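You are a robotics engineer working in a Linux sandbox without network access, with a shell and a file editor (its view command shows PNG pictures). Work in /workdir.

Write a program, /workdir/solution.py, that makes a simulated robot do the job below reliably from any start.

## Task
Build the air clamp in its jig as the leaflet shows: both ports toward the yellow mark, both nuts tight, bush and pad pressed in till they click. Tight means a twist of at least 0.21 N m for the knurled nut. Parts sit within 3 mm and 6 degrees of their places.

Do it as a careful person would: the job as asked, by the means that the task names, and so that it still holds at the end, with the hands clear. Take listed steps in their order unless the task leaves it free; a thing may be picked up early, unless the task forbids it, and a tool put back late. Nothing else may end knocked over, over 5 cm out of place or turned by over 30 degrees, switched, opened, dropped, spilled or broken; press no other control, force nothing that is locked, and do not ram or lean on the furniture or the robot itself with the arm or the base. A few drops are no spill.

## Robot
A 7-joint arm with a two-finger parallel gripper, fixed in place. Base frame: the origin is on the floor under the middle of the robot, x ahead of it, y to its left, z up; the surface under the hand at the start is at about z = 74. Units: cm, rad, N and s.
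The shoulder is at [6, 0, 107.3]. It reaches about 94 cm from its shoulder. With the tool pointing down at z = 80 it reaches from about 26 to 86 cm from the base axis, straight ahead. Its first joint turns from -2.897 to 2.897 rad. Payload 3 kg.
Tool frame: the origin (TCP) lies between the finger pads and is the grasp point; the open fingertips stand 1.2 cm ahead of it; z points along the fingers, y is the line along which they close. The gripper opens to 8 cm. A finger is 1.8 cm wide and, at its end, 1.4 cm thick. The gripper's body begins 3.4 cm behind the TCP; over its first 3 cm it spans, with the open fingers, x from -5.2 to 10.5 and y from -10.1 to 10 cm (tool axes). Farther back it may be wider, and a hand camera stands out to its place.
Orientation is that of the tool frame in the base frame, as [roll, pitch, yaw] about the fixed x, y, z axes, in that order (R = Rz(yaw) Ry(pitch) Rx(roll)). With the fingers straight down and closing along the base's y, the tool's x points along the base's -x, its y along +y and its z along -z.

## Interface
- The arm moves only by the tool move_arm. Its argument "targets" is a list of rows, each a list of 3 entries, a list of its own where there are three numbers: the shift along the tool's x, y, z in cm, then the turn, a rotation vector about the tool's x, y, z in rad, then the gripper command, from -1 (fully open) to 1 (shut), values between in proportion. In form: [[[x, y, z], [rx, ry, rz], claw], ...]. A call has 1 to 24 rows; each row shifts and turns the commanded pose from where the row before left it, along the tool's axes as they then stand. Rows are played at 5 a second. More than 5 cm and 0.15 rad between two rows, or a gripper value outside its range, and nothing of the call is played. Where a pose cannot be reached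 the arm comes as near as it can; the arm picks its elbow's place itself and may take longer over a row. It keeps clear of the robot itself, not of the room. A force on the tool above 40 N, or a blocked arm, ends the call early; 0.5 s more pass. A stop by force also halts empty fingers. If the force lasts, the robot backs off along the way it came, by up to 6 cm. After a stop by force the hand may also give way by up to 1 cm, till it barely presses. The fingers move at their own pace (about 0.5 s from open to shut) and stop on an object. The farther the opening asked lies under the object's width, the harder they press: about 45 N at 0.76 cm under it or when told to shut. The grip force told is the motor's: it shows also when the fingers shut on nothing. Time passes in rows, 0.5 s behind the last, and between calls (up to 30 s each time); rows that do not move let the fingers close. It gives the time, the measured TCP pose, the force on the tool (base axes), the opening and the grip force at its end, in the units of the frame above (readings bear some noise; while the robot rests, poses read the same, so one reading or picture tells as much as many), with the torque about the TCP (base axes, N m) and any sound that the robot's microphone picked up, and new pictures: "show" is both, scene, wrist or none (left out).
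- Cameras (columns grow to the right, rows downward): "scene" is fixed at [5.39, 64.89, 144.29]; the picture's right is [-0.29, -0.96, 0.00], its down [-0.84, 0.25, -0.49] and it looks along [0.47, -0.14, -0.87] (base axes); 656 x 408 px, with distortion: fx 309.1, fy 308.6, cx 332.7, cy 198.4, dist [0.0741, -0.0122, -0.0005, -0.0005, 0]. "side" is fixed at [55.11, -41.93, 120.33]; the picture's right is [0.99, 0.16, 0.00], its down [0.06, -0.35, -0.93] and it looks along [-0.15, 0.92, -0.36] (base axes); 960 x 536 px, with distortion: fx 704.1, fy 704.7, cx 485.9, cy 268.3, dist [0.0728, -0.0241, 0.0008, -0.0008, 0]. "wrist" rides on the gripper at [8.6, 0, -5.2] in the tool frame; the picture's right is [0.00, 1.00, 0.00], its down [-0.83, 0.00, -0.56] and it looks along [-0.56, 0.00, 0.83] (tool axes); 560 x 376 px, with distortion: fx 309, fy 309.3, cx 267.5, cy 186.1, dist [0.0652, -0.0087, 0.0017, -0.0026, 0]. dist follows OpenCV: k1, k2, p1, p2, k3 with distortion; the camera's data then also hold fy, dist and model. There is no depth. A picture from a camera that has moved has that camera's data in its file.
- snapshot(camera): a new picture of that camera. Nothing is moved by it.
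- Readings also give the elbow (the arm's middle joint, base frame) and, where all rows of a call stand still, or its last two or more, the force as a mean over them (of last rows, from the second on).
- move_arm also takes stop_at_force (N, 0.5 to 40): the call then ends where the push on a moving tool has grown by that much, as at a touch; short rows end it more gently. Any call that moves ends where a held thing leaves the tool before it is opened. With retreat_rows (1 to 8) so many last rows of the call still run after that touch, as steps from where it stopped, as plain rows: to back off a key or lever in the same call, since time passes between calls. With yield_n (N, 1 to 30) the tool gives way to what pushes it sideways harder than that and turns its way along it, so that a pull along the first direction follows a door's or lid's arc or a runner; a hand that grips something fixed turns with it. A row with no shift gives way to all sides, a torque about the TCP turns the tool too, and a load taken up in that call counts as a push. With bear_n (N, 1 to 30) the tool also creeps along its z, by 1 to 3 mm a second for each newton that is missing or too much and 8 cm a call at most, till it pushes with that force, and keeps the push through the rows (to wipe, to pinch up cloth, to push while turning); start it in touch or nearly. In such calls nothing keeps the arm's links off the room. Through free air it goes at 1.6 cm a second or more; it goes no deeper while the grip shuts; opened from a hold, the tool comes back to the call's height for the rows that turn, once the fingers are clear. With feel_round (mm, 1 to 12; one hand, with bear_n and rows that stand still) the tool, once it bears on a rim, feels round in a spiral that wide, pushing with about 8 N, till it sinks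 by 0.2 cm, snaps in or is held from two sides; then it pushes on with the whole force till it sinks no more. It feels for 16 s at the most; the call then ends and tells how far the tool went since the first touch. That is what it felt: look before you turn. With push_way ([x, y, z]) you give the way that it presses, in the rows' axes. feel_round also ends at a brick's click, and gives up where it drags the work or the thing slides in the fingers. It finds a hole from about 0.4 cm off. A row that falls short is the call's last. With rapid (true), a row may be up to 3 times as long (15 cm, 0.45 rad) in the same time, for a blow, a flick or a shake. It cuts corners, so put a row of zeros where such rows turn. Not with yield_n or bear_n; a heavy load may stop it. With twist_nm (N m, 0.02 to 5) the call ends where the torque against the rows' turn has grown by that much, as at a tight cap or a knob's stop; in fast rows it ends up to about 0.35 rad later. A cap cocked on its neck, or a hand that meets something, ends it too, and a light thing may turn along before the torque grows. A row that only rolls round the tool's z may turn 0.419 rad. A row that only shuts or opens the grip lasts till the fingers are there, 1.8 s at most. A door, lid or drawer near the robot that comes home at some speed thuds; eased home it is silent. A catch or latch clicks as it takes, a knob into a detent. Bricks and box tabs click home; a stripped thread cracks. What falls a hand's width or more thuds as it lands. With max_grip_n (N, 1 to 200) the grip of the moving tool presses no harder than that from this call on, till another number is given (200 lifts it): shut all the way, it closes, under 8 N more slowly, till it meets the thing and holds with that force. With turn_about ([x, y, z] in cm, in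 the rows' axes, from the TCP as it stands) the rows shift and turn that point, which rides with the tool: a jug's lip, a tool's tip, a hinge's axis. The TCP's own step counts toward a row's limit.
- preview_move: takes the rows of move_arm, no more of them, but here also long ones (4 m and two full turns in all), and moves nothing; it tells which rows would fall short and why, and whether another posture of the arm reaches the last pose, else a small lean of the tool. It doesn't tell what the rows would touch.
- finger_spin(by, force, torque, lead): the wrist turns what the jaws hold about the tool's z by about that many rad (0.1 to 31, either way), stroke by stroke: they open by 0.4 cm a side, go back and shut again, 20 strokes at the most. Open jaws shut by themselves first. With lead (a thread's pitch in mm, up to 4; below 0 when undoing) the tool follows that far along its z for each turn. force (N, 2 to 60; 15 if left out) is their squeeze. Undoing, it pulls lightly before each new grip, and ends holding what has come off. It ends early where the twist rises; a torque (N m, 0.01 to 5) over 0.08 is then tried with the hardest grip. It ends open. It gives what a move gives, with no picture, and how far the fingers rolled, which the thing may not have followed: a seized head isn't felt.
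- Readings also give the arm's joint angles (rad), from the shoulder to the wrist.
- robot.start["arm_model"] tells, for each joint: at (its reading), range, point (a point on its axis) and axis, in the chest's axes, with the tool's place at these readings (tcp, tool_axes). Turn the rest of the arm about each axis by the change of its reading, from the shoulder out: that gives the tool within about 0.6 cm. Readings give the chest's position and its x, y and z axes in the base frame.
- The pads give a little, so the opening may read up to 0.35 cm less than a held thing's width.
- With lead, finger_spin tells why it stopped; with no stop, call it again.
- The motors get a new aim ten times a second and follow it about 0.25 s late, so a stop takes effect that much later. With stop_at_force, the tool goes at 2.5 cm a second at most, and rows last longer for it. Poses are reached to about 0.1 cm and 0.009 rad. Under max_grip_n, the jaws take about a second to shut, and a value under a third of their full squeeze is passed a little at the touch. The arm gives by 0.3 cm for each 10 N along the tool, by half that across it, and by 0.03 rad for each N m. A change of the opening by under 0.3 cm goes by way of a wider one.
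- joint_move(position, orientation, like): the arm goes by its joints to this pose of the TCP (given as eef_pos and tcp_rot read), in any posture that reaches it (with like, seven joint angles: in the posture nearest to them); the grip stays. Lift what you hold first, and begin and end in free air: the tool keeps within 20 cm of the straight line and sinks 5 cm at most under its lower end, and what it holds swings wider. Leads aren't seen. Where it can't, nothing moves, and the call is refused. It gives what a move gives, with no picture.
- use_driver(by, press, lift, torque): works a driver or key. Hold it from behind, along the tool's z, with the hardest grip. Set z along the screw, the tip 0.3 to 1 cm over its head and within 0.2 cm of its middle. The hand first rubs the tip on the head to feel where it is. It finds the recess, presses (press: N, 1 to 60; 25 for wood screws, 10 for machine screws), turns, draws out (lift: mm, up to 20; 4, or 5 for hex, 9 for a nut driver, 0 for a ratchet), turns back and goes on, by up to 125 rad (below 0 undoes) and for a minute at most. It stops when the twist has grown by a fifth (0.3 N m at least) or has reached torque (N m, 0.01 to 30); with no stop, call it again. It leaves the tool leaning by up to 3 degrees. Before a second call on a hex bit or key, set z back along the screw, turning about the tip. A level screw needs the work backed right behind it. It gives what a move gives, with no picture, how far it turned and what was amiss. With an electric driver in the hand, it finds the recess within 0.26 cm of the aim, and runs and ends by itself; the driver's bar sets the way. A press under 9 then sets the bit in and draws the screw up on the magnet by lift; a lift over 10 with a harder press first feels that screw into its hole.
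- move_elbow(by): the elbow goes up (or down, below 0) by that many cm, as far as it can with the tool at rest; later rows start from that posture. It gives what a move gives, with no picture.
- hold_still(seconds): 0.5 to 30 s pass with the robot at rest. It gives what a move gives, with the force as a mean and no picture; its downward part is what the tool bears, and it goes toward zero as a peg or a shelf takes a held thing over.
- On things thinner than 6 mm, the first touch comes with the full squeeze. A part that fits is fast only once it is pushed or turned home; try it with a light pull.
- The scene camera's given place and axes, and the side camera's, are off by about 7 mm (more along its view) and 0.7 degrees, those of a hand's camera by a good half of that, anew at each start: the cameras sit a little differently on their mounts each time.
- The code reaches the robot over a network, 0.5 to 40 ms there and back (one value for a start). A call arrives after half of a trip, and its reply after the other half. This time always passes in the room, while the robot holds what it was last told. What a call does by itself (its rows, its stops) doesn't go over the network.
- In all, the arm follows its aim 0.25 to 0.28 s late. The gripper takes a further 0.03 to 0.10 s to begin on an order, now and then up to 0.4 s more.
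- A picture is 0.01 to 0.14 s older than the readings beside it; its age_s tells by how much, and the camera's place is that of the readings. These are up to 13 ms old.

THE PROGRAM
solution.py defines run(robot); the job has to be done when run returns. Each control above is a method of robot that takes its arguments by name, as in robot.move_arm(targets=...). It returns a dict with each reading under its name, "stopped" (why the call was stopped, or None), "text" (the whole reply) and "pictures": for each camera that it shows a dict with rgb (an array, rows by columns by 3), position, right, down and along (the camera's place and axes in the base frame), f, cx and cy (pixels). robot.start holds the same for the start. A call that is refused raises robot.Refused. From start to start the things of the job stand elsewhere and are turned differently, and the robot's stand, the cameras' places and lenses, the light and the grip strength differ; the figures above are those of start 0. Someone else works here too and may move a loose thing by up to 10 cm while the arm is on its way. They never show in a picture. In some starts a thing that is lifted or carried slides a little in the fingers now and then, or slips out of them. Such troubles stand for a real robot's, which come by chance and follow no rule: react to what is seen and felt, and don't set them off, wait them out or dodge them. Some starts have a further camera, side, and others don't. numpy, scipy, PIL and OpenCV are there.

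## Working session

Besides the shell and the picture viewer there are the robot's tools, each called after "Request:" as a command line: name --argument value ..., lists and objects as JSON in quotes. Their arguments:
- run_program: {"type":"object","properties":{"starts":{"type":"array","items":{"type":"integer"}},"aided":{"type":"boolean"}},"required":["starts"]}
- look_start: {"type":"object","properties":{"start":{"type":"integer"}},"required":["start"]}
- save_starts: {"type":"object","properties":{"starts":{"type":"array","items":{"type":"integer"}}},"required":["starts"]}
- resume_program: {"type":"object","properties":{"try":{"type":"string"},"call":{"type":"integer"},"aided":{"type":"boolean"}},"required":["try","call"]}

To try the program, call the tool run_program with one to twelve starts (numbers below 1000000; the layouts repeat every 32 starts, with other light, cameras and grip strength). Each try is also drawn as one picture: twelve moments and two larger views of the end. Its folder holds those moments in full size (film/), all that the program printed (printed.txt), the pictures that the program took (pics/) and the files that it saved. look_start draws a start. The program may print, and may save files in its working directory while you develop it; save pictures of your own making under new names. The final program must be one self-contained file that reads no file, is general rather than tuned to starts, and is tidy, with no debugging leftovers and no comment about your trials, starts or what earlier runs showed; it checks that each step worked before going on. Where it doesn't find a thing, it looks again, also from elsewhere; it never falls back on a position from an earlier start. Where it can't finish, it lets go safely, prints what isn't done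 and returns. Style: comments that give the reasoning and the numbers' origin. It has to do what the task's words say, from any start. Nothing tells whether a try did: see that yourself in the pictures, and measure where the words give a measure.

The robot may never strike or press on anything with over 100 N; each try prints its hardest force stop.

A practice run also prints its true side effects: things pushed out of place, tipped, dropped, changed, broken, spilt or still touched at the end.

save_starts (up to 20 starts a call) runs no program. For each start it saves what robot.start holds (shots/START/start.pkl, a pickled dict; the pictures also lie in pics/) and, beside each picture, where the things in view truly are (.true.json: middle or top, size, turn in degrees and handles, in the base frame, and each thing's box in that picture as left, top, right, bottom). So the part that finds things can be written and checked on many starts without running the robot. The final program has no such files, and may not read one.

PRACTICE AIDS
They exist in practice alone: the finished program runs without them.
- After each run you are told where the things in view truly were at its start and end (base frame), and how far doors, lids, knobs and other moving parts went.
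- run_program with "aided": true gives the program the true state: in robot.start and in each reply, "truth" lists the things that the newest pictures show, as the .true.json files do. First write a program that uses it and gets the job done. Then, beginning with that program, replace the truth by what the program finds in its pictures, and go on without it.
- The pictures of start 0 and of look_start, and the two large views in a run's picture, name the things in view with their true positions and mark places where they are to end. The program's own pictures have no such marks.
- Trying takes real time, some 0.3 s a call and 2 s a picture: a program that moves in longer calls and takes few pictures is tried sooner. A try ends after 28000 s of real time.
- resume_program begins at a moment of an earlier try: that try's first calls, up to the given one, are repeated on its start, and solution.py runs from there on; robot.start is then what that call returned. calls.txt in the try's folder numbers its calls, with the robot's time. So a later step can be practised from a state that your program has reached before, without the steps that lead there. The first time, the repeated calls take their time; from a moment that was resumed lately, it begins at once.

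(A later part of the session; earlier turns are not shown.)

Request:
run_program --starts '[136,137,138,139,140,141,142,143,144,145,146,147]'

```text
start 136: the program ran to its end; ended at 1133 s after 560 calls; force stops 0; side effects: none; picture: runs/041_start136/film.png
truly, at the start (base frame, cm): rear end block middle [44.0, 59.4, 80.6], turned -140.0 degrees; buffer ring middle [28.8, 39.4, 74.4], turned 76.0 degrees; cylinder barrel middle [32.9, 53.1, 78.0], turned -71.0 degrees; piston rod middle [31.3, 68.0, 80.3], turned -87.0 degrees; stroke spacer middle [56.7, 15.6, 75.0], turned -80.0 degrees; buffer ring middle [34.8, 35.6, 74.4], turned -15.0 degrees; front end block middle [64.6, 28.6, 75.3], turned 44.0 degrees; flat washer middle [63.7, 44.3, 76.0], turned -70.0 degrees; flat washer middle [65.2, 40.1, 76.0], turned -70.0 degrees; rod bush middle [23.7, 45.8, 75.1], turned 162.0 degrees; pressure pad middle [36.0, 44.4, 75.0], turned -174.0 degrees; knurled nut middle [53.7, 24.4, 74.9], turned 118.0 degrees; knurled nut middle [40.8, 25.0, 74.9], turned -154.0 degrees; washer holder middle [64.4, 42.2, 75.2], turned -70.0 degrees; leaflet middle [76.5, 51.6, 87.3], turned -44.0 degrees
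truly, at the end (base frame, cm): rear end block middle [49.3, 41.5, 81.6], turned -45.0 degrees; buffer ring middle [49.9, 42.1, 82.4], turned 57.0 degrees; cylinder barrel middle [49.9, 42.0, 81.0], turned -90.0 degrees; piston rod middle [49.9, 42.0, 84.7], turned -114.0 degrees; stroke spacer middle [49.9, 42.0, 81.0], turned -58.0 degrees; buffer ring middle [49.9, 42.0, 78.0], turned 6.0 degrees; front end block middle [49.3, 41.4, 85.7], turned -45.0 degrees; flat washer middle [46.8, 45.2, 87.2], turned -41.0 degrees; flat washer middle [53.0, 39.0, 87.2], turned -24.0 degrees; rod bush middle [49.9, 42.0, 86.8], turned 138.0 degrees; pressure pad middle [49.9, 42.0, 91.0], turned -111.0 degrees; knurled nut middle [53.0, 38.9, 88.3], turned -151.0 degrees; knurled nut middle [46.8, 45.2, 88.3], turned -80.0 degrees; washer holder middle [64.4, 42.2, 75.2], turned -71.0 degrees; leaflet middle [76.5, 51.6, 87.3], turned -44.0 degrees
truly, parts that move: top tool cabinet drawer slides from 0 (shut) to 375 (open) mm: 0 at the start, 0 to 0 on the way, 0 at the end

start 137: the program ran to its end; ended at 1180 s after 595 calls; force stops 0; side effects: none; picture: runs/041_start137/film.png
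truly, at the start (base frame, cm): rear end block middle [35.0, 79.7, 80.6], turned -73.0 degrees; buffer ring middle [25.1, 66.0, 74.4], turned -54.0 degrees; cylinder barrel middle [69.6, 44.5, 78.0], turned -62.0 degrees; piston rod middle [31.9, 42.3, 80.3], turned -146.0 degrees; stroke spacer middle [56.0, 26.6, 75.0], turned -127.0 degrees; buffer ring middle [39.2, 63.0, 74.4], turned 72.0 degrees; front end block middle [71.2, 28.0, 75.3], turned 109.0 degrees; flat washer middle [63.1, 55.2, 76.0], turned -58.0 degrees; flat washer middle [65.4, 51.5, 76.0], turned -58.0 degrees; rod bush middle [58.8, 39.5, 75.1], turned -106.0 degrees; pressure pad middle [35.2, 35.9, 75.0], turned -170.0 degrees; knurled nut middle [59.4, 61.4, 74.9], turned 68.0 degrees; knurled nut middle [49.6, 57.4, 74.9], turned 4.0 degrees
truly, at the end (base frame, cm): rear end block middle [49.2, 48.5, 81.6], turned -45.0 degrees; buffer ring middle [49.9, 49.1, 78.0], turned -59.0 degrees; cylinder barrel middle [49.8, 49.2, 81.0], turned -50.0 degrees; piston rod middle [49.8, 49.1, 84.7], turned -163.0 degrees; stroke spacer middle [49.8, 49.1, 81.0], turned -113.0 degrees; buffer ring middle [49.8, 49.1, 82.4], turned 55.0 degrees; front end block middle [49.2, 48.6, 85.7], turned -46.0 degrees; flat washer middle [52.9, 46.0, 87.2], turned -51.0 degrees; flat washer middle [46.8, 52.3, 87.2], turned -38.0 degrees; rod bush middle [49.8, 49.2, 86.8], turned -132.0 degrees; pressure pad middle [49.8, 49.1, 91.0], turned -174.0 degrees; knurled nut middle [52.9, 46.0, 88.3], turned -140.0 degrees; knurled nut middle [46.7, 52.3, 88.3], turned 104.0 degrees; washer holder middle [64.1, 53.4, 75.2], turned -59.0 degrees; leaflet middle [73.1, 68.9, 87.3], turned -47.0 degrees

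start 138: the program ran to its end; ended at 1009 s after 494 calls; force stops 0; side effects: none; picture: runs/041_start138/film.png
truly, at the start (base frame, cm): rear end block middle [33.5, 61.4, 80.6], turned -149.0 degrees; buffer ring middle [31.8, 28.5, 74.4], turned -58.0 degrees; cylinder barrel middle [35.9, 36.5, 78.0], turned -4.0 degrees; piston rod middle [26.7, 50.0, 80.3], turned -49.0 degrees; stroke spacer middle [22.9, 45.6, 75.0], turned -105.0 degrees; buffer ring middle [20.3, 64.6, 74.4], turned -138.0 degrees; front end block middle [66.6, 37.1, 75.3], turned -123.0 degrees; flat washer middle [49.9, 59.5, 76.0], turned -39.0 degrees; flat washer middle [53.3, 56.7, 76.0], turned -39.0 degrees; rod bush middle [31.9, 46.1, 75.1], turned -38.0 degrees; pressure pad middle [39.0, 29.6, 75.0], turned -161.0 degrees; knurled nut middle [57.4, 21.4, 74.9], turned -4.0 degrees; knurled nut middle [66.8, 25.7, 74.9], turned -169.0 degrees
truly, at the end (base frame, cm): rear end block middle [45.7, 45.0, 81.6], turned -46.0 degrees; buffer ring middle [46.4, 45.6, 78.0], turned 123.0 degrees; cylinder barrel middle [46.4, 45.6, 81.0], turned -14.0 degrees; piston rod middle [46.4, 45.6, 84.7], turned -73.0 degrees; stroke spacer middle [46.4, 45.6, 81.0], turned -137.0 degrees; buffer ring middle [46.4, 45.6, 82.4], turned -144.0 degrees; front end block middle [45.8, 45.0, 85.7], turned -45.0 degrees; flat washer middle [43.3, 48.7, 87.2], turned -56.0 degrees; flat washer middle [49.5, 42.5, 87.2], turned -30.0 degrees; rod bush middle [46.4, 45.6, 86.8], turned -85.0 degrees; pressure pad middle [46.4, 45.6, 91.0], turned -159.0 degrees; knurled nut middle [43.3, 48.7, 88.3], turned 93.0 degrees; knurled nut middle [49.4, 42.4, 88.3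], turned -69.0 degrees; washer holder middle [51.6, 58.0, 75.2], turned -38.0 degrees; leaflet middle [62.9, 71.1, 87.3], turned -41.0 degrees

start 139: the program ran to its end; ended at 1146 s after 556 calls; force stops 0; side effects: none; picture: runs/041_start139/film.png
truly, at the start (base frame, cm): rear end block middle [27.4, 76.3, 80.6], turned 136.0 degrees; buffer ring middle [2.8, 59.8, 74.4], turned 61.0 degrees; cylinder barrel middle [4.4, 79.4, 78.0], turned 128.0 degrees; piston rod middle [12.0, 42.6, 80.3], turned 42.0 degrees; stroke spacer middle [10.5, 54.7, 75.0], turned -133.0 degrees; buffer ring middle [43.9, 51.8, 74.4], turned 40.0 degrees; front end block middle [62.5, 47.7, 75.3], turned 130.0 degrees; flat washer middle [36.9, 61.5, 76.0], turned -31.0 degrees; flat washer middle [40.7, 59.2, 76.0], turned -31.0 degrees; rod bush middle [16.9, 70.0, 75.1], turned -132.0 degrees; pressure pad middle [21.1, 48.7, 75.0], turned -30.0 degrees; knurled nut middle [26.0, 33.4, 74.9], turned 108.0 degrees; knurled nut middle [22.6, 41.4, 74.9], turned -58.0 degrees
truly, at the end (base frame, cm): rear end block middle [28.1, 55.6, 81.6], turned -46.0 degrees; buffer ring middle [28.7, 56.2, 78.0], turned 28.0 degrees; cylinder barrel middle [28.7, 56.2, 81.0], turned 84.0 degrees; piston rod middle [28.7, 56.1, 84.7], turned 23.0 degrees; stroke spacer middle [28.7, 56.1, 81.0], turned -160.0 degrees; buffer ring middle [28.7, 56.1, 82.4], turned 50.0 degrees; front end block middle [28.0, 55.6, 85.7], turned -46.0 degrees; flat washer middle [31.7, 53.1, 87.2], turned -117.0 degrees; flat washer middle [25.6, 59.3, 87.2], turned -75.0 degrees; rod bush middle [28.6, 56.2, 86.8], turned -127.0 degrees; pressure pad middle [28.7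, 56.2, 91.0], turned -6.0 degrees; knurled nut middle [25.6, 59.3, 88.3], turned 147.0 degrees; knurled nut middle [31.7, 53.1, 88.3], turned 11.0 degrees; washer holder middle [38.8, 60.4, 75.2], turned -31.0 degrees; leaflet middle [48.7, 78.4, 87.3], turned -44.0 degrees
truly, parts that move: top tool cabinet drawer slides from 0 (shut) to 375 (open) mm: 0 at the start, 0 to 0 on the way, 0 at the end
pad: the pad is not where it was.

start 140: the program ran to its end; ended at 1102 s after 544 calls; force stops 0; side effects: none; picture: runs/041_start140/film.png
truly, at the start (base frame, cm): rear end block middle [29.2, 43.0, 80.6], turned 90.0 degrees; buffer ring middle [45.2, 66.1, 74.4], turned -59.0 degrees; cylinder barrel middle [40.9, 47.1, 78.0], turned 150.0 degrees; piston rod middle [49.0, 30.2, 80.3], turned -173.0 degrees; stroke spacer middle [51.2, 51.2, 75.0], turned 84.0 degrees; buffer ring middle [44.4, 53.5, 74.4], turned 8.0 degrees; front end block middle [74.2, 28.8, 75.3], turned -130.0 degrees; flat washer middle [57.9, 55.9, 76.0], turned -5.0 degrees; flat washer middle [62.2, 55.5, 76.0], turned -5.0 degrees; rod bush middle [60.9, 26.7, 75.1], turned 85.0 degrees; pressure pad middle [51.7, 23.9, 75.0], turned 86.0 degrees; knurled nut middle [46.1, 42.6, 74.9], turned -20.0 degrees; knurled nut middle [66.1, 32.8, 74.9], turned -8.0 degrees; washer holder middle [60.1, 55.7, 75.2], turned -5.0 degrees
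truly, at the end (base frame, cm): rear end block middle [56.3, 41.4, 81.6], turned -45.0 degrees; buffer ring middle [57.0, 42.0, 82.4], turned -85.0 degrees; cylinder barrel middle [56.9, 42.0, 81.0], turned 138.0 degrees; piston rod middle [57.0, 42.0, 84.7], turned -171.0 degrees; stroke spacer middle [57.0, 42.0, 81.0], turned 29.0 degrees; buffer ring middle [57.0, 42.0, 78.0], turned 111.0 degrees; front end block middle [56.4, 41.4, 85.7], turned -45.0 degrees; flat washer middle [60.0, 39.0, 87.2], turned -35.0 degrees; flat washer middle [53.9, 45.1, 87.2], turned 84.0 degrees; rod bush middle [57.0, 42.0, 86.8], turned 91.0 degrees; pressure pad middle [57.0, 42.0, 91.0], turned 90.0 degrees; knurled nut middle [60.1, 39.0, 88.3], turned 159.0 degrees; knurled nut middle [53.8, 45.1, 88.3], turned 56.0 degrees; washer holder middle [60.1, 55.7, 75.2], turned -5.0 degrees; leaflet middle [77.8, 63.0, 87.3], turned -50.0 degrees

start 141: the program ran to its end; ended at 1074 s after 519 calls; force stops 0; side effects: none; picture: runs/041_start141/film.png
truly, at the start (base frame, cm): rear end block middle [13.5, 56.1, 80.6], turned -37.0 degrees; buffer ring middle [18.8, 43.0, 74.4], turned 125.0 degrees; cylinder barrel middle [33.2, 60.6, 78.0], turned -134.0 degrees; piston rod middle [39.2, 68.0, 80.3], turned -172.0 degrees; stroke spacer middle [35.9, 39.0, 75.0], turned 149.0 degrees; buffer ring middle [24.7, 40.2, 74.4], turned -177.0 degrees; front end block middle [71.0, 34.0, 75.3], turned -124.0 degrees; flat washer middle [54.8, 53.7, 76.0], turned -26.0 degrees; flat washer middle [58.8, 51.7, 76.0], turned -26.0 degrees; rod bush middle [52.8, 29.6, 75.1], turned -89.0 degrees; pressure pad middle [51.7, 60.3, 75.0], turned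 117.0 degrees; knurled nut middle [57.7, 22.0, 74.9], turned 68.0 degrees; knurled nut middle [60.3, 40.5, 74.9], turned -117.0 degrees
truly, at the end (base frame, cm): rear end block middle [45.7, 45.1, 81.6], turned -45.0 degrees; buffer ring middle [46.3, 45.7, 78.0], turned -119.0 degrees; cylinder barrel middle [46.3, 45.7, 81.0], turned -131.0 degrees; piston rod middle [46.3, 45.6, 84.7], turned 176.0 degrees; stroke spacer middle [46.3, 45.7, 81.0], turned 158.0 degrees; buffer ring middle [46.3, 45.7, 82.4], turned 163.0 degrees; front end block middle [45.7, 45.0, 85.7], turned -46.0 degrees; flat washer middle [49.4, 42.5, 87.2], turned -116.0 degrees; flat washer middle [43.2, 48.8, 87.2], turned -101.0 degrees; rod bush middle [46.3, 45.6, 86.8], turned -71.0 degrees; pressure pad middle [46.3, 45.6, 91.0], turned 132.0 degrees; knurled nut middle [43.2, 48.8, 88.3], turned 144.0 degrees; knurled nut middle [49.4, 42.6, 88.3], turned -42.0 degrees; washer holder middle [56.8, 52.7, 75.2], turned -26.0 degrees; leaflet middle [68.7, 65.0, 87.3], turned -48.0 degrees
barrel: the barrel is not where it was.
front block: the front block touched something above its place.

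start 142: the program ran to its end; ended at 1027 s after 509 calls; force stops 0; side effects: none; picture: runs/041_start142/film.png
truly, at the start (base frame, cm): rear end block middle [27.1, 64.7, 80.6], turned -131.0 degrees; buffer ring middle [36.0, 29.4, 74.4], turned 66.0 degrees; cylinder barrel middle [35.8, 45.8, 78.0], turned 56.0 degrees; piston rod middle [24.0, 44.2, 80.3], turned 100.0 degrees; stroke spacer middle [65.6, 45.6, 75.0], turned -148.0 degrees; buffer ring middle [52.7, 51.6, 74.4], turned -5.0 degrees; front end block middle [66.8, 17.8, 75.3], turned -112.0 degrees; flat washer middle [58.4, 54.4, 76.0], turned -35.0 degrees; flat washer middle [61.9, 51.9, 76.0], turned -35.0 degrees; rod bush middle [60.8, 26.6, 75.1], turned 92.0 degrees; pressure pad middle [40.9, 35.2, 75.0], turned 135.0 degrees; knurled nut middle [75.1, 39.4, 74.9], turned 150.0 degrees; knurled nut middle [50.0, 26.6, 74.9], turned 146.0 degrees
truly, at the end (base frame, cm): rear end block middle [49.2, 41.5, 81.6], turned -45.0 degrees; buffer ring middle [49.8, 42.1, 78.0], turned -79.0 degrees; cylinder barrel middle [49.8, 42.1, 81.0], turned 23.0 degrees; piston rod middle [49.9, 42.1, 84.7], turned 76.0 degrees; stroke spacer middle [49.8, 42.1, 81.0], turned -129.0 degrees; buffer ring middle [49.8, 42.1, 82.4], turned -129.0 degrees; front end block middle [49.3, 41.5, 85.7], turned -45.0 degrees; flat washer middle [46.8, 45.2, 87.2], turned -35.0 degrees; flat washer middle [53.0, 39.0, 87.2], turned -35.0 degrees; rod bush middle [49.9, 42.1, 86.8], turned 109.0 degrees; pressure pad middle [49.9, 42.1, 91.0], turned -170.0 degrees; knurled nut middle [52.9, 39.0, 88.3], turned -126.0 degrees; knurled nut middle [46.7, 45.2, 88.3],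 turned -124.0 degrees; washer holder middle [60.1, 53.1, 75.2], turned -35.0 degrees; leaflet middle [73.7, 62.2, 87.3], turned -41.0 degrees
second nut: the nut is not where it was.

start 143: the program ran to its end; ended at 1029 s after 495 calls; force stops 0; side effects: none; picture: runs/041_start143/film.png
truly, at the start (base frame, cm): rear end block middle [50.3, 58.1, 80.6], turned 77.0 degrees; buffer ring middle [41.2, 73.4, 74.4], turned 105.0 degrees; cylinder barrel middle [29.4, 55.9, 78.0], turned -33.0 degrees; piston rod middle [35.4, 61.4, 80.3], turned 88.0 degrees; stroke spacer middle [37.0, 43.2, 75.0], turned -24.0 degrees; buffer ring middle [45.9, 36.7, 74.4], turned 105.0 degrees; front end block middle [69.8, 31.9, 75.3], turned -121.0 degrees; flat washer middle [65.8, 51.4, 76.0], turned -53.0 degrees; flat washer middle [68.4, 47.9, 76.0], turned -53.0 degrees; rod bush middle [44.0, 29.7, 75.1], turned -2.0 degrees; pressure pad middle [61.2, 25.4, 75.0], turned -35.0 degrees; knurled nut middle [66.5, 14.7, 74.9], turned -146.0 degrees; knurled nut middle [50.0, 27.2, 74.9], turned -23.0 degrees
truly, at the end (base frame, cm): rear end block middle [56.3, 41.5, 81.6], turned -44.0 degrees; buffer ring middle [57.0, 42.1, 82.4], turned 71.0 degrees; cylinder barrel middle [56.9, 42.1, 81.0], turned -26.0 degrees; piston rod middle [57.0, 42.1, 84.7], turned 55.0 degrees; stroke spacer middle [57.0, 42.1, 81.0], turned -40.0 degrees; buffer ring middle [56.9, 42.0, 78.0], turned 110.0 degrees; front end block middle [56.4, 41.5, 85.7], turned -45.0 degrees; flat washer middle [53.8, 45.2, 87.2], turned -46.0 degrees; flat washer middle [60.1, 39.0, 87.2], turned -34.0 degrees; rod bush middle [57.0, 42.1, 86.8], turned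 -27.0 degrees; pressure pad middle [57.0, 42.1, 91.0], turned -41.0 degrees; knurled nut middle [60.1, 39.0, 88.3], turned -35.0 degrees; knurled nut middle [53.8, 45.1, 88.3], turned 47.0 degrees; washer holder middle [67.1, 49.6, 75.2], turned -53.0 degrees; leaflet middle [70.5, 68.9, 87.3], turned -48.0 degrees
truly, parts that move: top tool cabinet drawer slides from 0 (shut) to 375 (open) mm: 0 at the start, 0 to 0 on the way, 0 at the end; second tool cabinet drawer slides from 0 (shut) to 375 (open) mm: 0 at the start, 0 to 0 on the way, 0 at the end
pad: the pad is not where it was.

start 144: the program ran to its end; ended at 1104 s after 537 calls; force stops 0; side effects: none; picture: runs/041_start144/film.png
truly, at the start (base frame, cm): rear end block middle [35.4, 64.3, 80.6], turned -69.0 degrees; buffer ring middle [53.3, 58.6, 74.4], turned -64.0 degrees; cylinder barrel middle [24.5, 52.3, 78.0], turned -63.0 degrees; piston rod middle [44.1, 54.0, 80.3], turned -62.0 degrees; stroke spacer middle [38.2, 34.2, 75.0], turned 10.0 degrees; buffer ring middle [33.9, 46.7, 74.4], turned -126.0 degrees; front end block middle [58.1, 20.1, 75.3], turned 45.0 degrees; flat washer middle [56.9, 49.1, 76.0], turned -49.0 degrees; flat washer middle [59.8, 45.8, 76.0], turned -49.0 degrees; rod bush middle [41.2, 45.2, 75.1], turned -33.0 degrees; pressure pad middle [50.3, 51.0, 75.0], turned -109.0 degrees; knurled nut middle [61.1, 8.3, 74.9], turned -143.0 degrees; knurled nut middle [41.2, 26.8, 74.9], turned 78.0 degrees; washer holder middle [58.4, 47.5, 75.2], turned -49.0 degrees
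truly, at the end (base frame, cm): rear end block middle [52.8, 37.9, 81.6], turned -45.0 degrees; buffer ring middle [53.5, 38.5, 82.4], turned -50.0 degrees; cylinder barrel middle [53.4, 38.5, 81.0], turned -84.0 degrees; piston rod middle [53.4, 38.5, 84.7], turned -79.0 degrees; stroke spacer middle [53.4, 38.5, 81.0], turned -6.0 degrees; buffer ring middle [53.4, 38.4, 78.0], turned -151.0 degrees; front end block middle [52.8, 37.9, 85.7], turned -45.0 degrees; flat washer middle [50.3, 41.6, 87.2], turned -73.0 degrees; flat washer middle [56.5, 35.4, 87.2], turned -176.0 degrees; rod bush middle [53.4, 38.4, 86.8], turned -68.0 degrees; pressure pad middle [53.4, 38.5, 91.0], turned -153.0 degrees; knurled nut middle [50.3, 41.6, 88.3], turned -35.0 degrees; knurled nut middle [56.5, 35.4, 88.3], turned -142.0 degrees; washer holder middle [58.3, 47.4, 75.2], turned -48.0 degrees; leaflet middle [71.4, 62.3, 87.3], turned -39.0 degrees
second nut: the nut is not where it was.

start 145: the program ran to its end; ended at 988 s after 474 calls; force stops 0; side effects: none; picture: runs/041_start145/film.png
truly, at the start (base frame, cm): rear end block middle [35.7, 56.5, 80.6], turned 62.0 degrees; buffer ring middle [48.1, 18.6, 74.4], turned -131.0 degrees; cylinder barrel middle [26.5, 60.1, 78.0], turned -134.0 degrees; piston rod middle [16.0, 57.4, 80.3], turned 178.0 degrees; stroke spacer middle [54.6, 32.8, 75.0], turned 45.0 degrees; buffer ring middle [33.0, 67.0, 74.4], turned 22.0 degrees; front end block middle [57.9, 26.1, 75.3], turned -131.0 degrees; flat washer middle [52.8, 47.6, 76.0], turned -64.0 degrees; flat washer middle [54.8, 43.6, 76.0], turned -64.0 degrees; rod bush middle [33.5, 34.1, 75.1], turned 114.0 degrees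; pressure pad middle [26.3, 45.1, 75.0], turned 10.0 degrees; knurled nut middle [28.8, 26.9, 74.9], turned 47.0 degrees; knurled nut middle [53.7, 13.0, 74.9], turned -155.0 degrees
truly, at the end (base frame, cm): rear end block middle [42.2, 41.4, 81.6], turned -45.0 degrees; buffer ring middle [42.8, 42.0, 78.0], turned 101.0 degrees; cylinder barrel middle [42.8, 42.0, 81.0], turned -179.0 degrees; piston rod middle [42.8, 42.0, 84.7], turned 143.0 degrees; stroke spacer middle [42.8, 42.0, 81.0], turned 29.0 degrees; buffer ring middle [42.8, 42.0, 82.4], turned 54.0 degrees; front end block middle [42.2, 41.4, 85.7], turned -45.0 degrees; flat washer middle [45.9, 39.0, 87.2], turned 180.0 degrees; flat washer middle [39.7, 45.2, 87.2], turned -116.0 degrees; rod bush middle [42.8, 42.0, 86.8], turned 138.0 degrees; pressure pad middle [42.8, 42.0, 91.0], turned -14.0 degrees; knurled nut middle [39.7, 45.1, 88.3], turned 120.0 degrees; knurled nut middle [45.9, 38.9, 88.3], turned -58.0 degrees; washer holder middle [53.8, 45.6, 75.2], turned -64.0 degrees; leaflet middle [62.6, 61.9, 87.3], turned -35.0 degrees
front block: the front block has tipped in the fingers.

start 146: the program ran to its end; ended at 1018 s after 500 calls; force stops 0; side effects: none; picture: runs/041_start146/film.png
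truly, at the start (base frame, cm): rear end block middle [39.7, 54.6, 80.6], turned -101.0 degrees; buffer ring middle [40.1, 16.7, 74.4], turned 138.0 degrees; cylinder barrel middle [54.6, 12.2, 78.0], turned 35.0 degrees; piston rod middle [36.5, 41.3, 80.3], turned 172.0 degrees; stroke spacer middle [34.5, 31.3, 75.0], turned -26.0 degrees; buffer ring middle [74.0, 8.6, 74.4], turned -72.0 degrees; front end block middle [70.0, 19.8, 75.3], turned 69.0 degrees; flat washer middle [60.8, 42.2, 76.0], turned -37.0 degrees; flat washer middle [64.4, 39.6, 76.0], turned -37.0 degrees; rod bush middle [41.3, 28.7, 75.1], turned 119.0 degrees; pressure pad middle [44.7, 19.2, 75.0], turned -112.0 degrees; knurled nut middle [57.9, 47.9, 74.9], turned -126.0 degrees; knurled nut middle [82.5, 14.7, 74.9], turned 138.0 degrees
truly, at the end (base frame, cm): rear end block middle [52.8, 30.9, 81.6], turned -46.0 degrees; buffer ring middle [53.4, 31.5, 82.4], turned 163.0 degrees; cylinder barrel middle [53.4, 31.4, 81.0], turned 64.0 degrees; piston rod middle [53.4, 31.4, 84.7], turned 156.0 degrees; stroke spacer middle [53.4, 31.4, 81.0], turned -36.0 degrees; buffer ring middle [53.4, 31.4, 78.0], turned -180.0 degrees; front end block middle [52.8, 30.8, 85.7], turned -46.0 degrees; flat washer middle [50.3, 34.5, 87.2], turned -33.0 degrees; flat washer middle [56.4, 28.3, 87.2], turned -30.0 degrees; rod bush middle [53.4, 31.4, 86.8], turned 154.0 degrees; pressure pad middle [53.4, 31.4, 91.0], turned -107.0 degrees; knurled nut middle [56.5, 28.3, 88.3], turned -33.0 degrees; knurled nut middle [50.3, 34.6, 88.3], turned -117.0 degrees; washer holder middle [62.7, 40.9, 75.2], turned -36.0 degrees; leaflet middle [78.2, 51.6, 87.3], turned -44.0 degrees

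start 147: the program ran to its end; ended at 1045 s after 514 calls; force stops 0; side effects: none; picture: runs/041_start147/film.png
truly, at the start (base frame, cm): rear end block middle [41.2, 57.7, 80.6], turned 145.0 degrees; buffer ring middle [26.4, 53.9, 74.4], turned -49.0 degrees; cylinder barrel middle [49.1, 73.6, 78.0], turned -68.0 degrees; piston rod middle [32.3, 40.1, 80.3], turned 61.0 degrees; stroke spacer middle [75.7, 40.0, 75.0], turned 99.0 degrees; buffer ring middle [60.0, 62.6, 74.4], turned -145.0 degrees; front end block middle [82.1, 26.8, 75.3], turned -164.0 degrees; flat washer middle [63.5, 55.7, 76.0], turned -79.0 degrees; flat washer middle [64.3, 51.3, 76.0], turned -79.0 degrees; rod bush middle [33.1, 50.2, 75.1], turned -116.0 degrees; pressure pad middle [52.5, 24.6, 75.0], turned 154.0 degrees; knurled nut middle [65.0, 29.8, 74.9], turned 92.0 degrees; knurled nut middle [74.6, 12.8, 74.9], turned -76.0 degrees
truly, at the end (base frame, cm): rear end block middle [56.3, 41.4, 81.6], turned -45.0 degrees; buffer ring middle [57.0, 42.0, 82.4], turned -85.0 degrees; cylinder barrel middle [57.0, 42.0, 81.0], turned -64.0 degrees; piston rod middle [57.0, 42.0, 84.7], turned 35.0 degrees; stroke spacer middle [57.0, 42.0, 81.0], turned 100.0 degrees; buffer ring middle [57.0, 42.0, 78.0], turned -119.0 degrees; front end block middle [56.4, 41.4, 85.7], turned -45.0 degrees; flat washer middle [53.8, 45.1, 87.2], turned -64.0 degrees; flat washer middle [60.1, 38.9, 87.2], turned 146.0 degrees; rod bush middle [57.0, 42.0, 86.8], turned -140.0 degrees; pressure pad middle [57.0, 42.0, 91.0], turned 159.0 degrees; knurled nut middle [53.8, 45.1, 88.3], turned 163.0 degrees; knurled nut middle [60.1, 38.9, 88.3],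 turned 45.0 degrees; washer holder middle [63.8, 53.5, 75.2], turned -79.0 degrees; leaflet middle [81.6, 61.2, 87.3], turned -43.0 degrees
```

```bash
cd /workdir; ls; ls -d runs/* 2>/dev/null | tail -5; cat tmp/chk.sh; wc -l src/*.py
```

```text
mk.sh
pics
runs
shots
solution.py
src
start0
tmp
runs/041_start143
runs/041_start144
runs/041_start145
runs/041_start146
runs/041_start147
#!/bin/sh
for d in /workdir/runs/$1*/; do echo == $(basename $d) $(tail -1 $d/log.txt)
grep -n "leant\|hardest\|pop\|thud\|crack\|^!! \(pick\|line_up\|lower\|let_go\|set_down\|press\|run_down\|tighten\|confirm\|search\|wrench\)\|Traceback\|joint_move\|out of reach, [^:]*: row [0-9]* (" $d/log.txt | sed 's/F\[[^]]*\]//; s/aim\[.*//; s/  */ /g' | cut -c1-${W:-150} | head -${N:-12}
echo sounds $(grep -o "heard: [a-z, ]*" $d/log.txt | sed 's/heard: //; s/ aim//' | tr '\n' ' ')
python3 - $d <<'P'
import sys,re
L=open(sys.argv[1]+'/log.txt').read().split('\n'); out=[]; mz=None
for l in L:
    if l.startswith('> wrench'): tq=l.split()[-1]
    m=re.search(r'twist_nm.* Mz(-?[\d.]+)',l)
    if m: mz=m.group(1)
    if l.startswith('< wrench'): out.append('%s:%s(%s)'%(tq[1:],l.split()[-1],mz))
print('wrench',' '.join(out))
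P
done
   344 src/a_geometry.py
   533 src/b_vision.py
   196 src/c_arm.py
   137 src/d_room.py
   166 src/e_plan.py
   493 src/f_job.py
   326 src/g_build.py
   244 src/z_dev.py
  2439 total
```

```bash
cd /workdir; N=6 tmp/chk.sh 041; cat tmp/retr.py; python3 tmp/retr.py 041; for d in runs/041*; do echo $d; cat $d/printed.txt; done
```

```text
== 041_start136 cpu 53 calls 560 views 123
194: #72 t200 joint_move 0 -> -0.15 -10.76 109.03 h1.55 Mz-0.01 op 3.36 
sounds snap snap
wrench .15:inf(0.00) .15:inf(0.03) .15:inf(0.00) .15:inf(0.03) .15:inf(0.00) .15:inf(0.02) .15:inf(0.00) .15:inf(-0.01) .15:0.22(0.00) .15:0.53(-0.09) .30:0.28(-0.14) .30:0.37(-0.12) .30:0.28(-0.14) .30:0.05(-0.13) .30:0.31(-0.12) .30:0.03(-0.03) .22:0.01(-0.09) .22:0.01(0.05)
== 041_start137 cpu 33 calls 595 views 126
157: #67 t174 joint_move 0 -> 0.88 -15.82 109.08 h1.63 Mz-0.03 op 3.43 
sounds snap snap
wrench .15:inf(-0.04) .15:inf(0.01) .15:inf(0.01) .15:inf(0.02) .15:inf(-0.04) .15:inf(0.02) .15:inf(0.06) .15:inf(0.07) .15:0.17(-0.06) .15:0.82(-0.07) .30:0.24(-0.06) .30:0.77(-0.09) .30:0.24(0.02) .30:0.25(-0.08) .30:0.24(-0.07) .30:0.29(-0.04) .22:0.22(-0.06) .22:0.28(-0.09)
== 041_start138 cpu 35 calls 494 views 117
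150: #63 t172 joint_move 0 -> 0.62 -10.87 109.02 h1.63 Mz0.01 op 3.40 
sounds snap snap
wrench .15:inf(0.04) .15:inf(0.01) .15:inf(-0.03) .15:inf(0.00) .15:inf(0.00) .15:inf(-0.03) .15:inf(0.02) .15:0.25(-0.05) .15:0.55(0.01) .15:0.04(-0.15) .30:0.32(-0.16) .30:0.09(-0.13) .30:0.05(-0.05) .30:0.1(-0.11)
== 041_start139 cpu 42 calls 556 views 126
1013:!! pick the pad is not where it was
sounds snap snap
wrench .15:inf(-0.01) .15:inf(-0.01) .15:inf(0.04) .15:inf(0.01) .15:inf(-0.02) .15:inf(-0.02) .15:0.96(-0.04) .15:inf(0.06) .15:-0.0(0.10) .15:0.83(0.06) .30:inf(0.14) .30:0.78(0.01) .30:0.54(0.10) .30:0.28(0.03) .30:inf(0.20) .30:0.28(0.06) .22:0.01(0.06) .22:0.27(-0.03)
== 041_start140 cpu 42 calls 544 views 124
204: #87 t228 joint_move 0 -> -1.46 -16.02 108.97 h1.48 Mz-0.01 op 3.35 
sounds snap snap
wrench .15:inf(0.03) .15:inf(0.02) .15:inf(0.02) .15:inf(-0.02) .15:inf(-0.04) .15:inf(0.11) .15:0.68(-0.05) .15:0.09(-0.09) .30:0.45(-0.08) .30:0.3(-0.09) .30:0.07(0.08) .30:0.31(-0.16) .30:0.03(-0.01) .30:0.33(-0.11) .22:0.03(-0.07) .22:0.02(-0.16)
== 041_start141 cpu 51 calls 519 views 132
105: #48 t141 joint_move 0 -> 0.69 -10.90 109.02 h1.63 Mz0.03 op 3.43 
112:!! pick the barrel is not where it was
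376:!! line_up the front block touched something above its place
sounds snap snap
wrench .15:inf(-0.05) .15:inf(0.04) .15:0.27(-0.02) .15:inf(0.05) .15:0.02(-0.10) .15:0.81(-0.07) .30:0.04(-0.16) .30:0.78(-0.11) .30:0.05(-0.17) .30:0.15(-0.11)
== 041_start142 cpu 39 calls 509 views 127
168: #69 t178 joint_move 0 -> -0.19 -10.78 108.97 h1.54 Mz0.02 op 3.38 
643:!! pick the nut is not where it was
sounds snap snap
wrench .15:inf(0.01) .15:inf(-0.01) .15:inf(0.02) .15:1.03(-0.05) .15:0.41(-0.08) .15:0.0(-0.10) .30:0.47(-0.22) .30:0.04(-0.20) .30:0.03(-0.12) .30:0.05(-0.17)
== 041_start143 cpu 36 calls 495 views 119
107: #49 t133 joint_move 0 -> -1.65 -15.94 109.04 h1.48 Mz-0.01 op 3.35 
834:!! pick the pad is not where it was
sounds snap snap
wrench .15:inf(-0.01) .15:inf(0.05) .15:inf(0.00) .15:inf(0.00) .15:inf(0.02) .15:inf(-0.02) .15:inf(-0.03) .15:inf(-0.03) .15:0.56(-0.01) .15:inf(0.05) .15:0.01(-0.06) .15:0.75(-0.03) .30:0.16(-0.13) .30:0.78(-0.07) .30:0.16(-0.16) .30:0.03(-0.20)
== 041_start144 cpu 41 calls 537 views 119
108: #49 t140 joint_move 0 -> -1.16 -11.04 109.02 h1.47 Mz-0.01 op 3.42 
561:!! pick the nut is not where it was
sounds snap snap
wrench .15:inf(0.00) .15:inf(-0.04) .15:inf(-0.03) .15:inf(-0.02) .15:inf(-0.03) .15:inf(0.04) .15:inf(-0.03) .15:inf(0.03) .15:inf(0.04) .15:0.27(-0.08) .15:0.59(-0.06) .15:0.01(-0.01) .30:0.44(-0.08) .30:0.31(-0.15) .30:0.04(-0.03) .30:0.32(-0.15) .30:0.03(-0.11) .30:0.05(-0.15)
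== 041_start145 cpu 36 calls 474 views 121
83: #39 t111 joint_move 0 -> 21.58 -9.03 109.00 h1.21 Mz-0.01 op 2.87 
333:!! line_up the front block has tipped in the fingers
sounds snap snap
wrench .15:inf(0.01) .15:inf(-0.02) .15:inf(-0.01) .15:inf(0.00) .15:inf(-0.04) .15:0.7(-0.07) .15:0.98(-0.07) .15:0.01(-0.08) .30:0.49(-0.12) .30:0.01(-0.03) .30:0.04(-0.11) .30:0.01(-0.04)
== 041_start146 cpu 34 calls 500 views 114
77: #38 t110 joint_move 0 -> 19.16 -16.07 108.94 h0.92 Mz-0.03 op 2.84 
sounds snap snap
wrench .15:inf(0.01) .15:inf(0.03) .15:inf(0.02) .15:inf(0.00) .15:inf(-0.04) .15:inf(-0.01) .15:inf(0.05) .15:inf(0.08) .15:0.16(-0.09) .15:0.24(-0.12) .30:0.41(-0.02) .30:0.44(-0.01) .30:0.03(-0.07) .30:0.04(0.07)
== 041_start147 cpu 30 calls 514 views 117
105: #46 t130 joint_move 0 -> -1.43 -16.02 109.03 h1.47 Mz-0.03 op 3.42 
sounds snap snap
wrench .15:inf(0.04) .15:inf(0.03) .15:inf(0.01) .15:inf(-0.06) .15:1.07(0.02) .15:inf(0.02) .15:0.02(-0.07) .15:0.74(-0.06) .30:0.24(-0.11) .30:0.7(-0.05) .30:0.23(-0.12) .30:0.18(-0.14) .30:0.24(-0.10) .30:0.21(-0.11) .22:0.02(-0.19) .22:0.2(-0.13)
import glob,re,collections,sys
S=collections.defaultdict(list)
for f in sorted(glob.glob('/workdir/runs/0[2-9]*/log.txt')):
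    if f.split('/')[3]<sys.argv[1]: continue
    step=None; n=0; zs=[]
    for l in open(f):
        if l.startswith('> attempt'): step=l[10:].split('@')[0].strip()
        if l.startswith('> pick'): zs=[]; lined=False
        if l.startswith('< line_up'): lined=True
        if l.startswith('< lower') and lined:
            zs.append(l.split('(')[1].split('|')[0].strip()); lined=False
            if len(zs)==1: S[step].append([f.split('/')[3],zs])
for k,v in S.items():
    print(k,len(v),'retries',sum(len(z)>1 for _,z in v))
    for r,z in v:
        if len(z)>1: print('    ',r,z)
rear block 12 retries 1
     041_start145 ['0.07 0.02 75.34', '0.05 0.05 74.96']
first ring 12 retries 3
     041_start138 ['-0.08 -0.01 78.03', '0.02 0.01 77.60']
     041_start139 ['-0.10 0.05 78.04', '-0.02 0.05 77.59']
     041_start142 ['0.07 -0.02 78.00', '0.10 -0.06 77.59']
barrel 12 retries 0
piston 12 retries 0
spacer 12 retries 0
second ring 12 retries 0
front block 13 retries 0
bush 12 retries 0
first washer 12 retries 1
     041_start139 ['-4.51 0.08 88.20', '-4.51 -0.01 87.40']
second washer 12 retries 0
first nut 12 retries 0
second nut 12 retries 0
pad 12 retries 1
     041_start147 ['-0.02 0.14 90.83', '0.02 0.06 90.02']
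runs/041_start136
runs/041_start137
runs/041_start138
runs/041_start139
pad: the pad is not where it was.
runs/041_start140
runs/041_start141
barrel: the barrel is not where it was.
front block: the front block touched something above its place.
runs/041_start142
second nut: the nut is not where it was.
runs/041_start143
pad: the pad is not where it was.
runs/041_start144
second nut: the nut is not where it was.
runs/041_start145
front block: the front block has tipped in the fingers.
runs/041_start146
runs/041_start147
```

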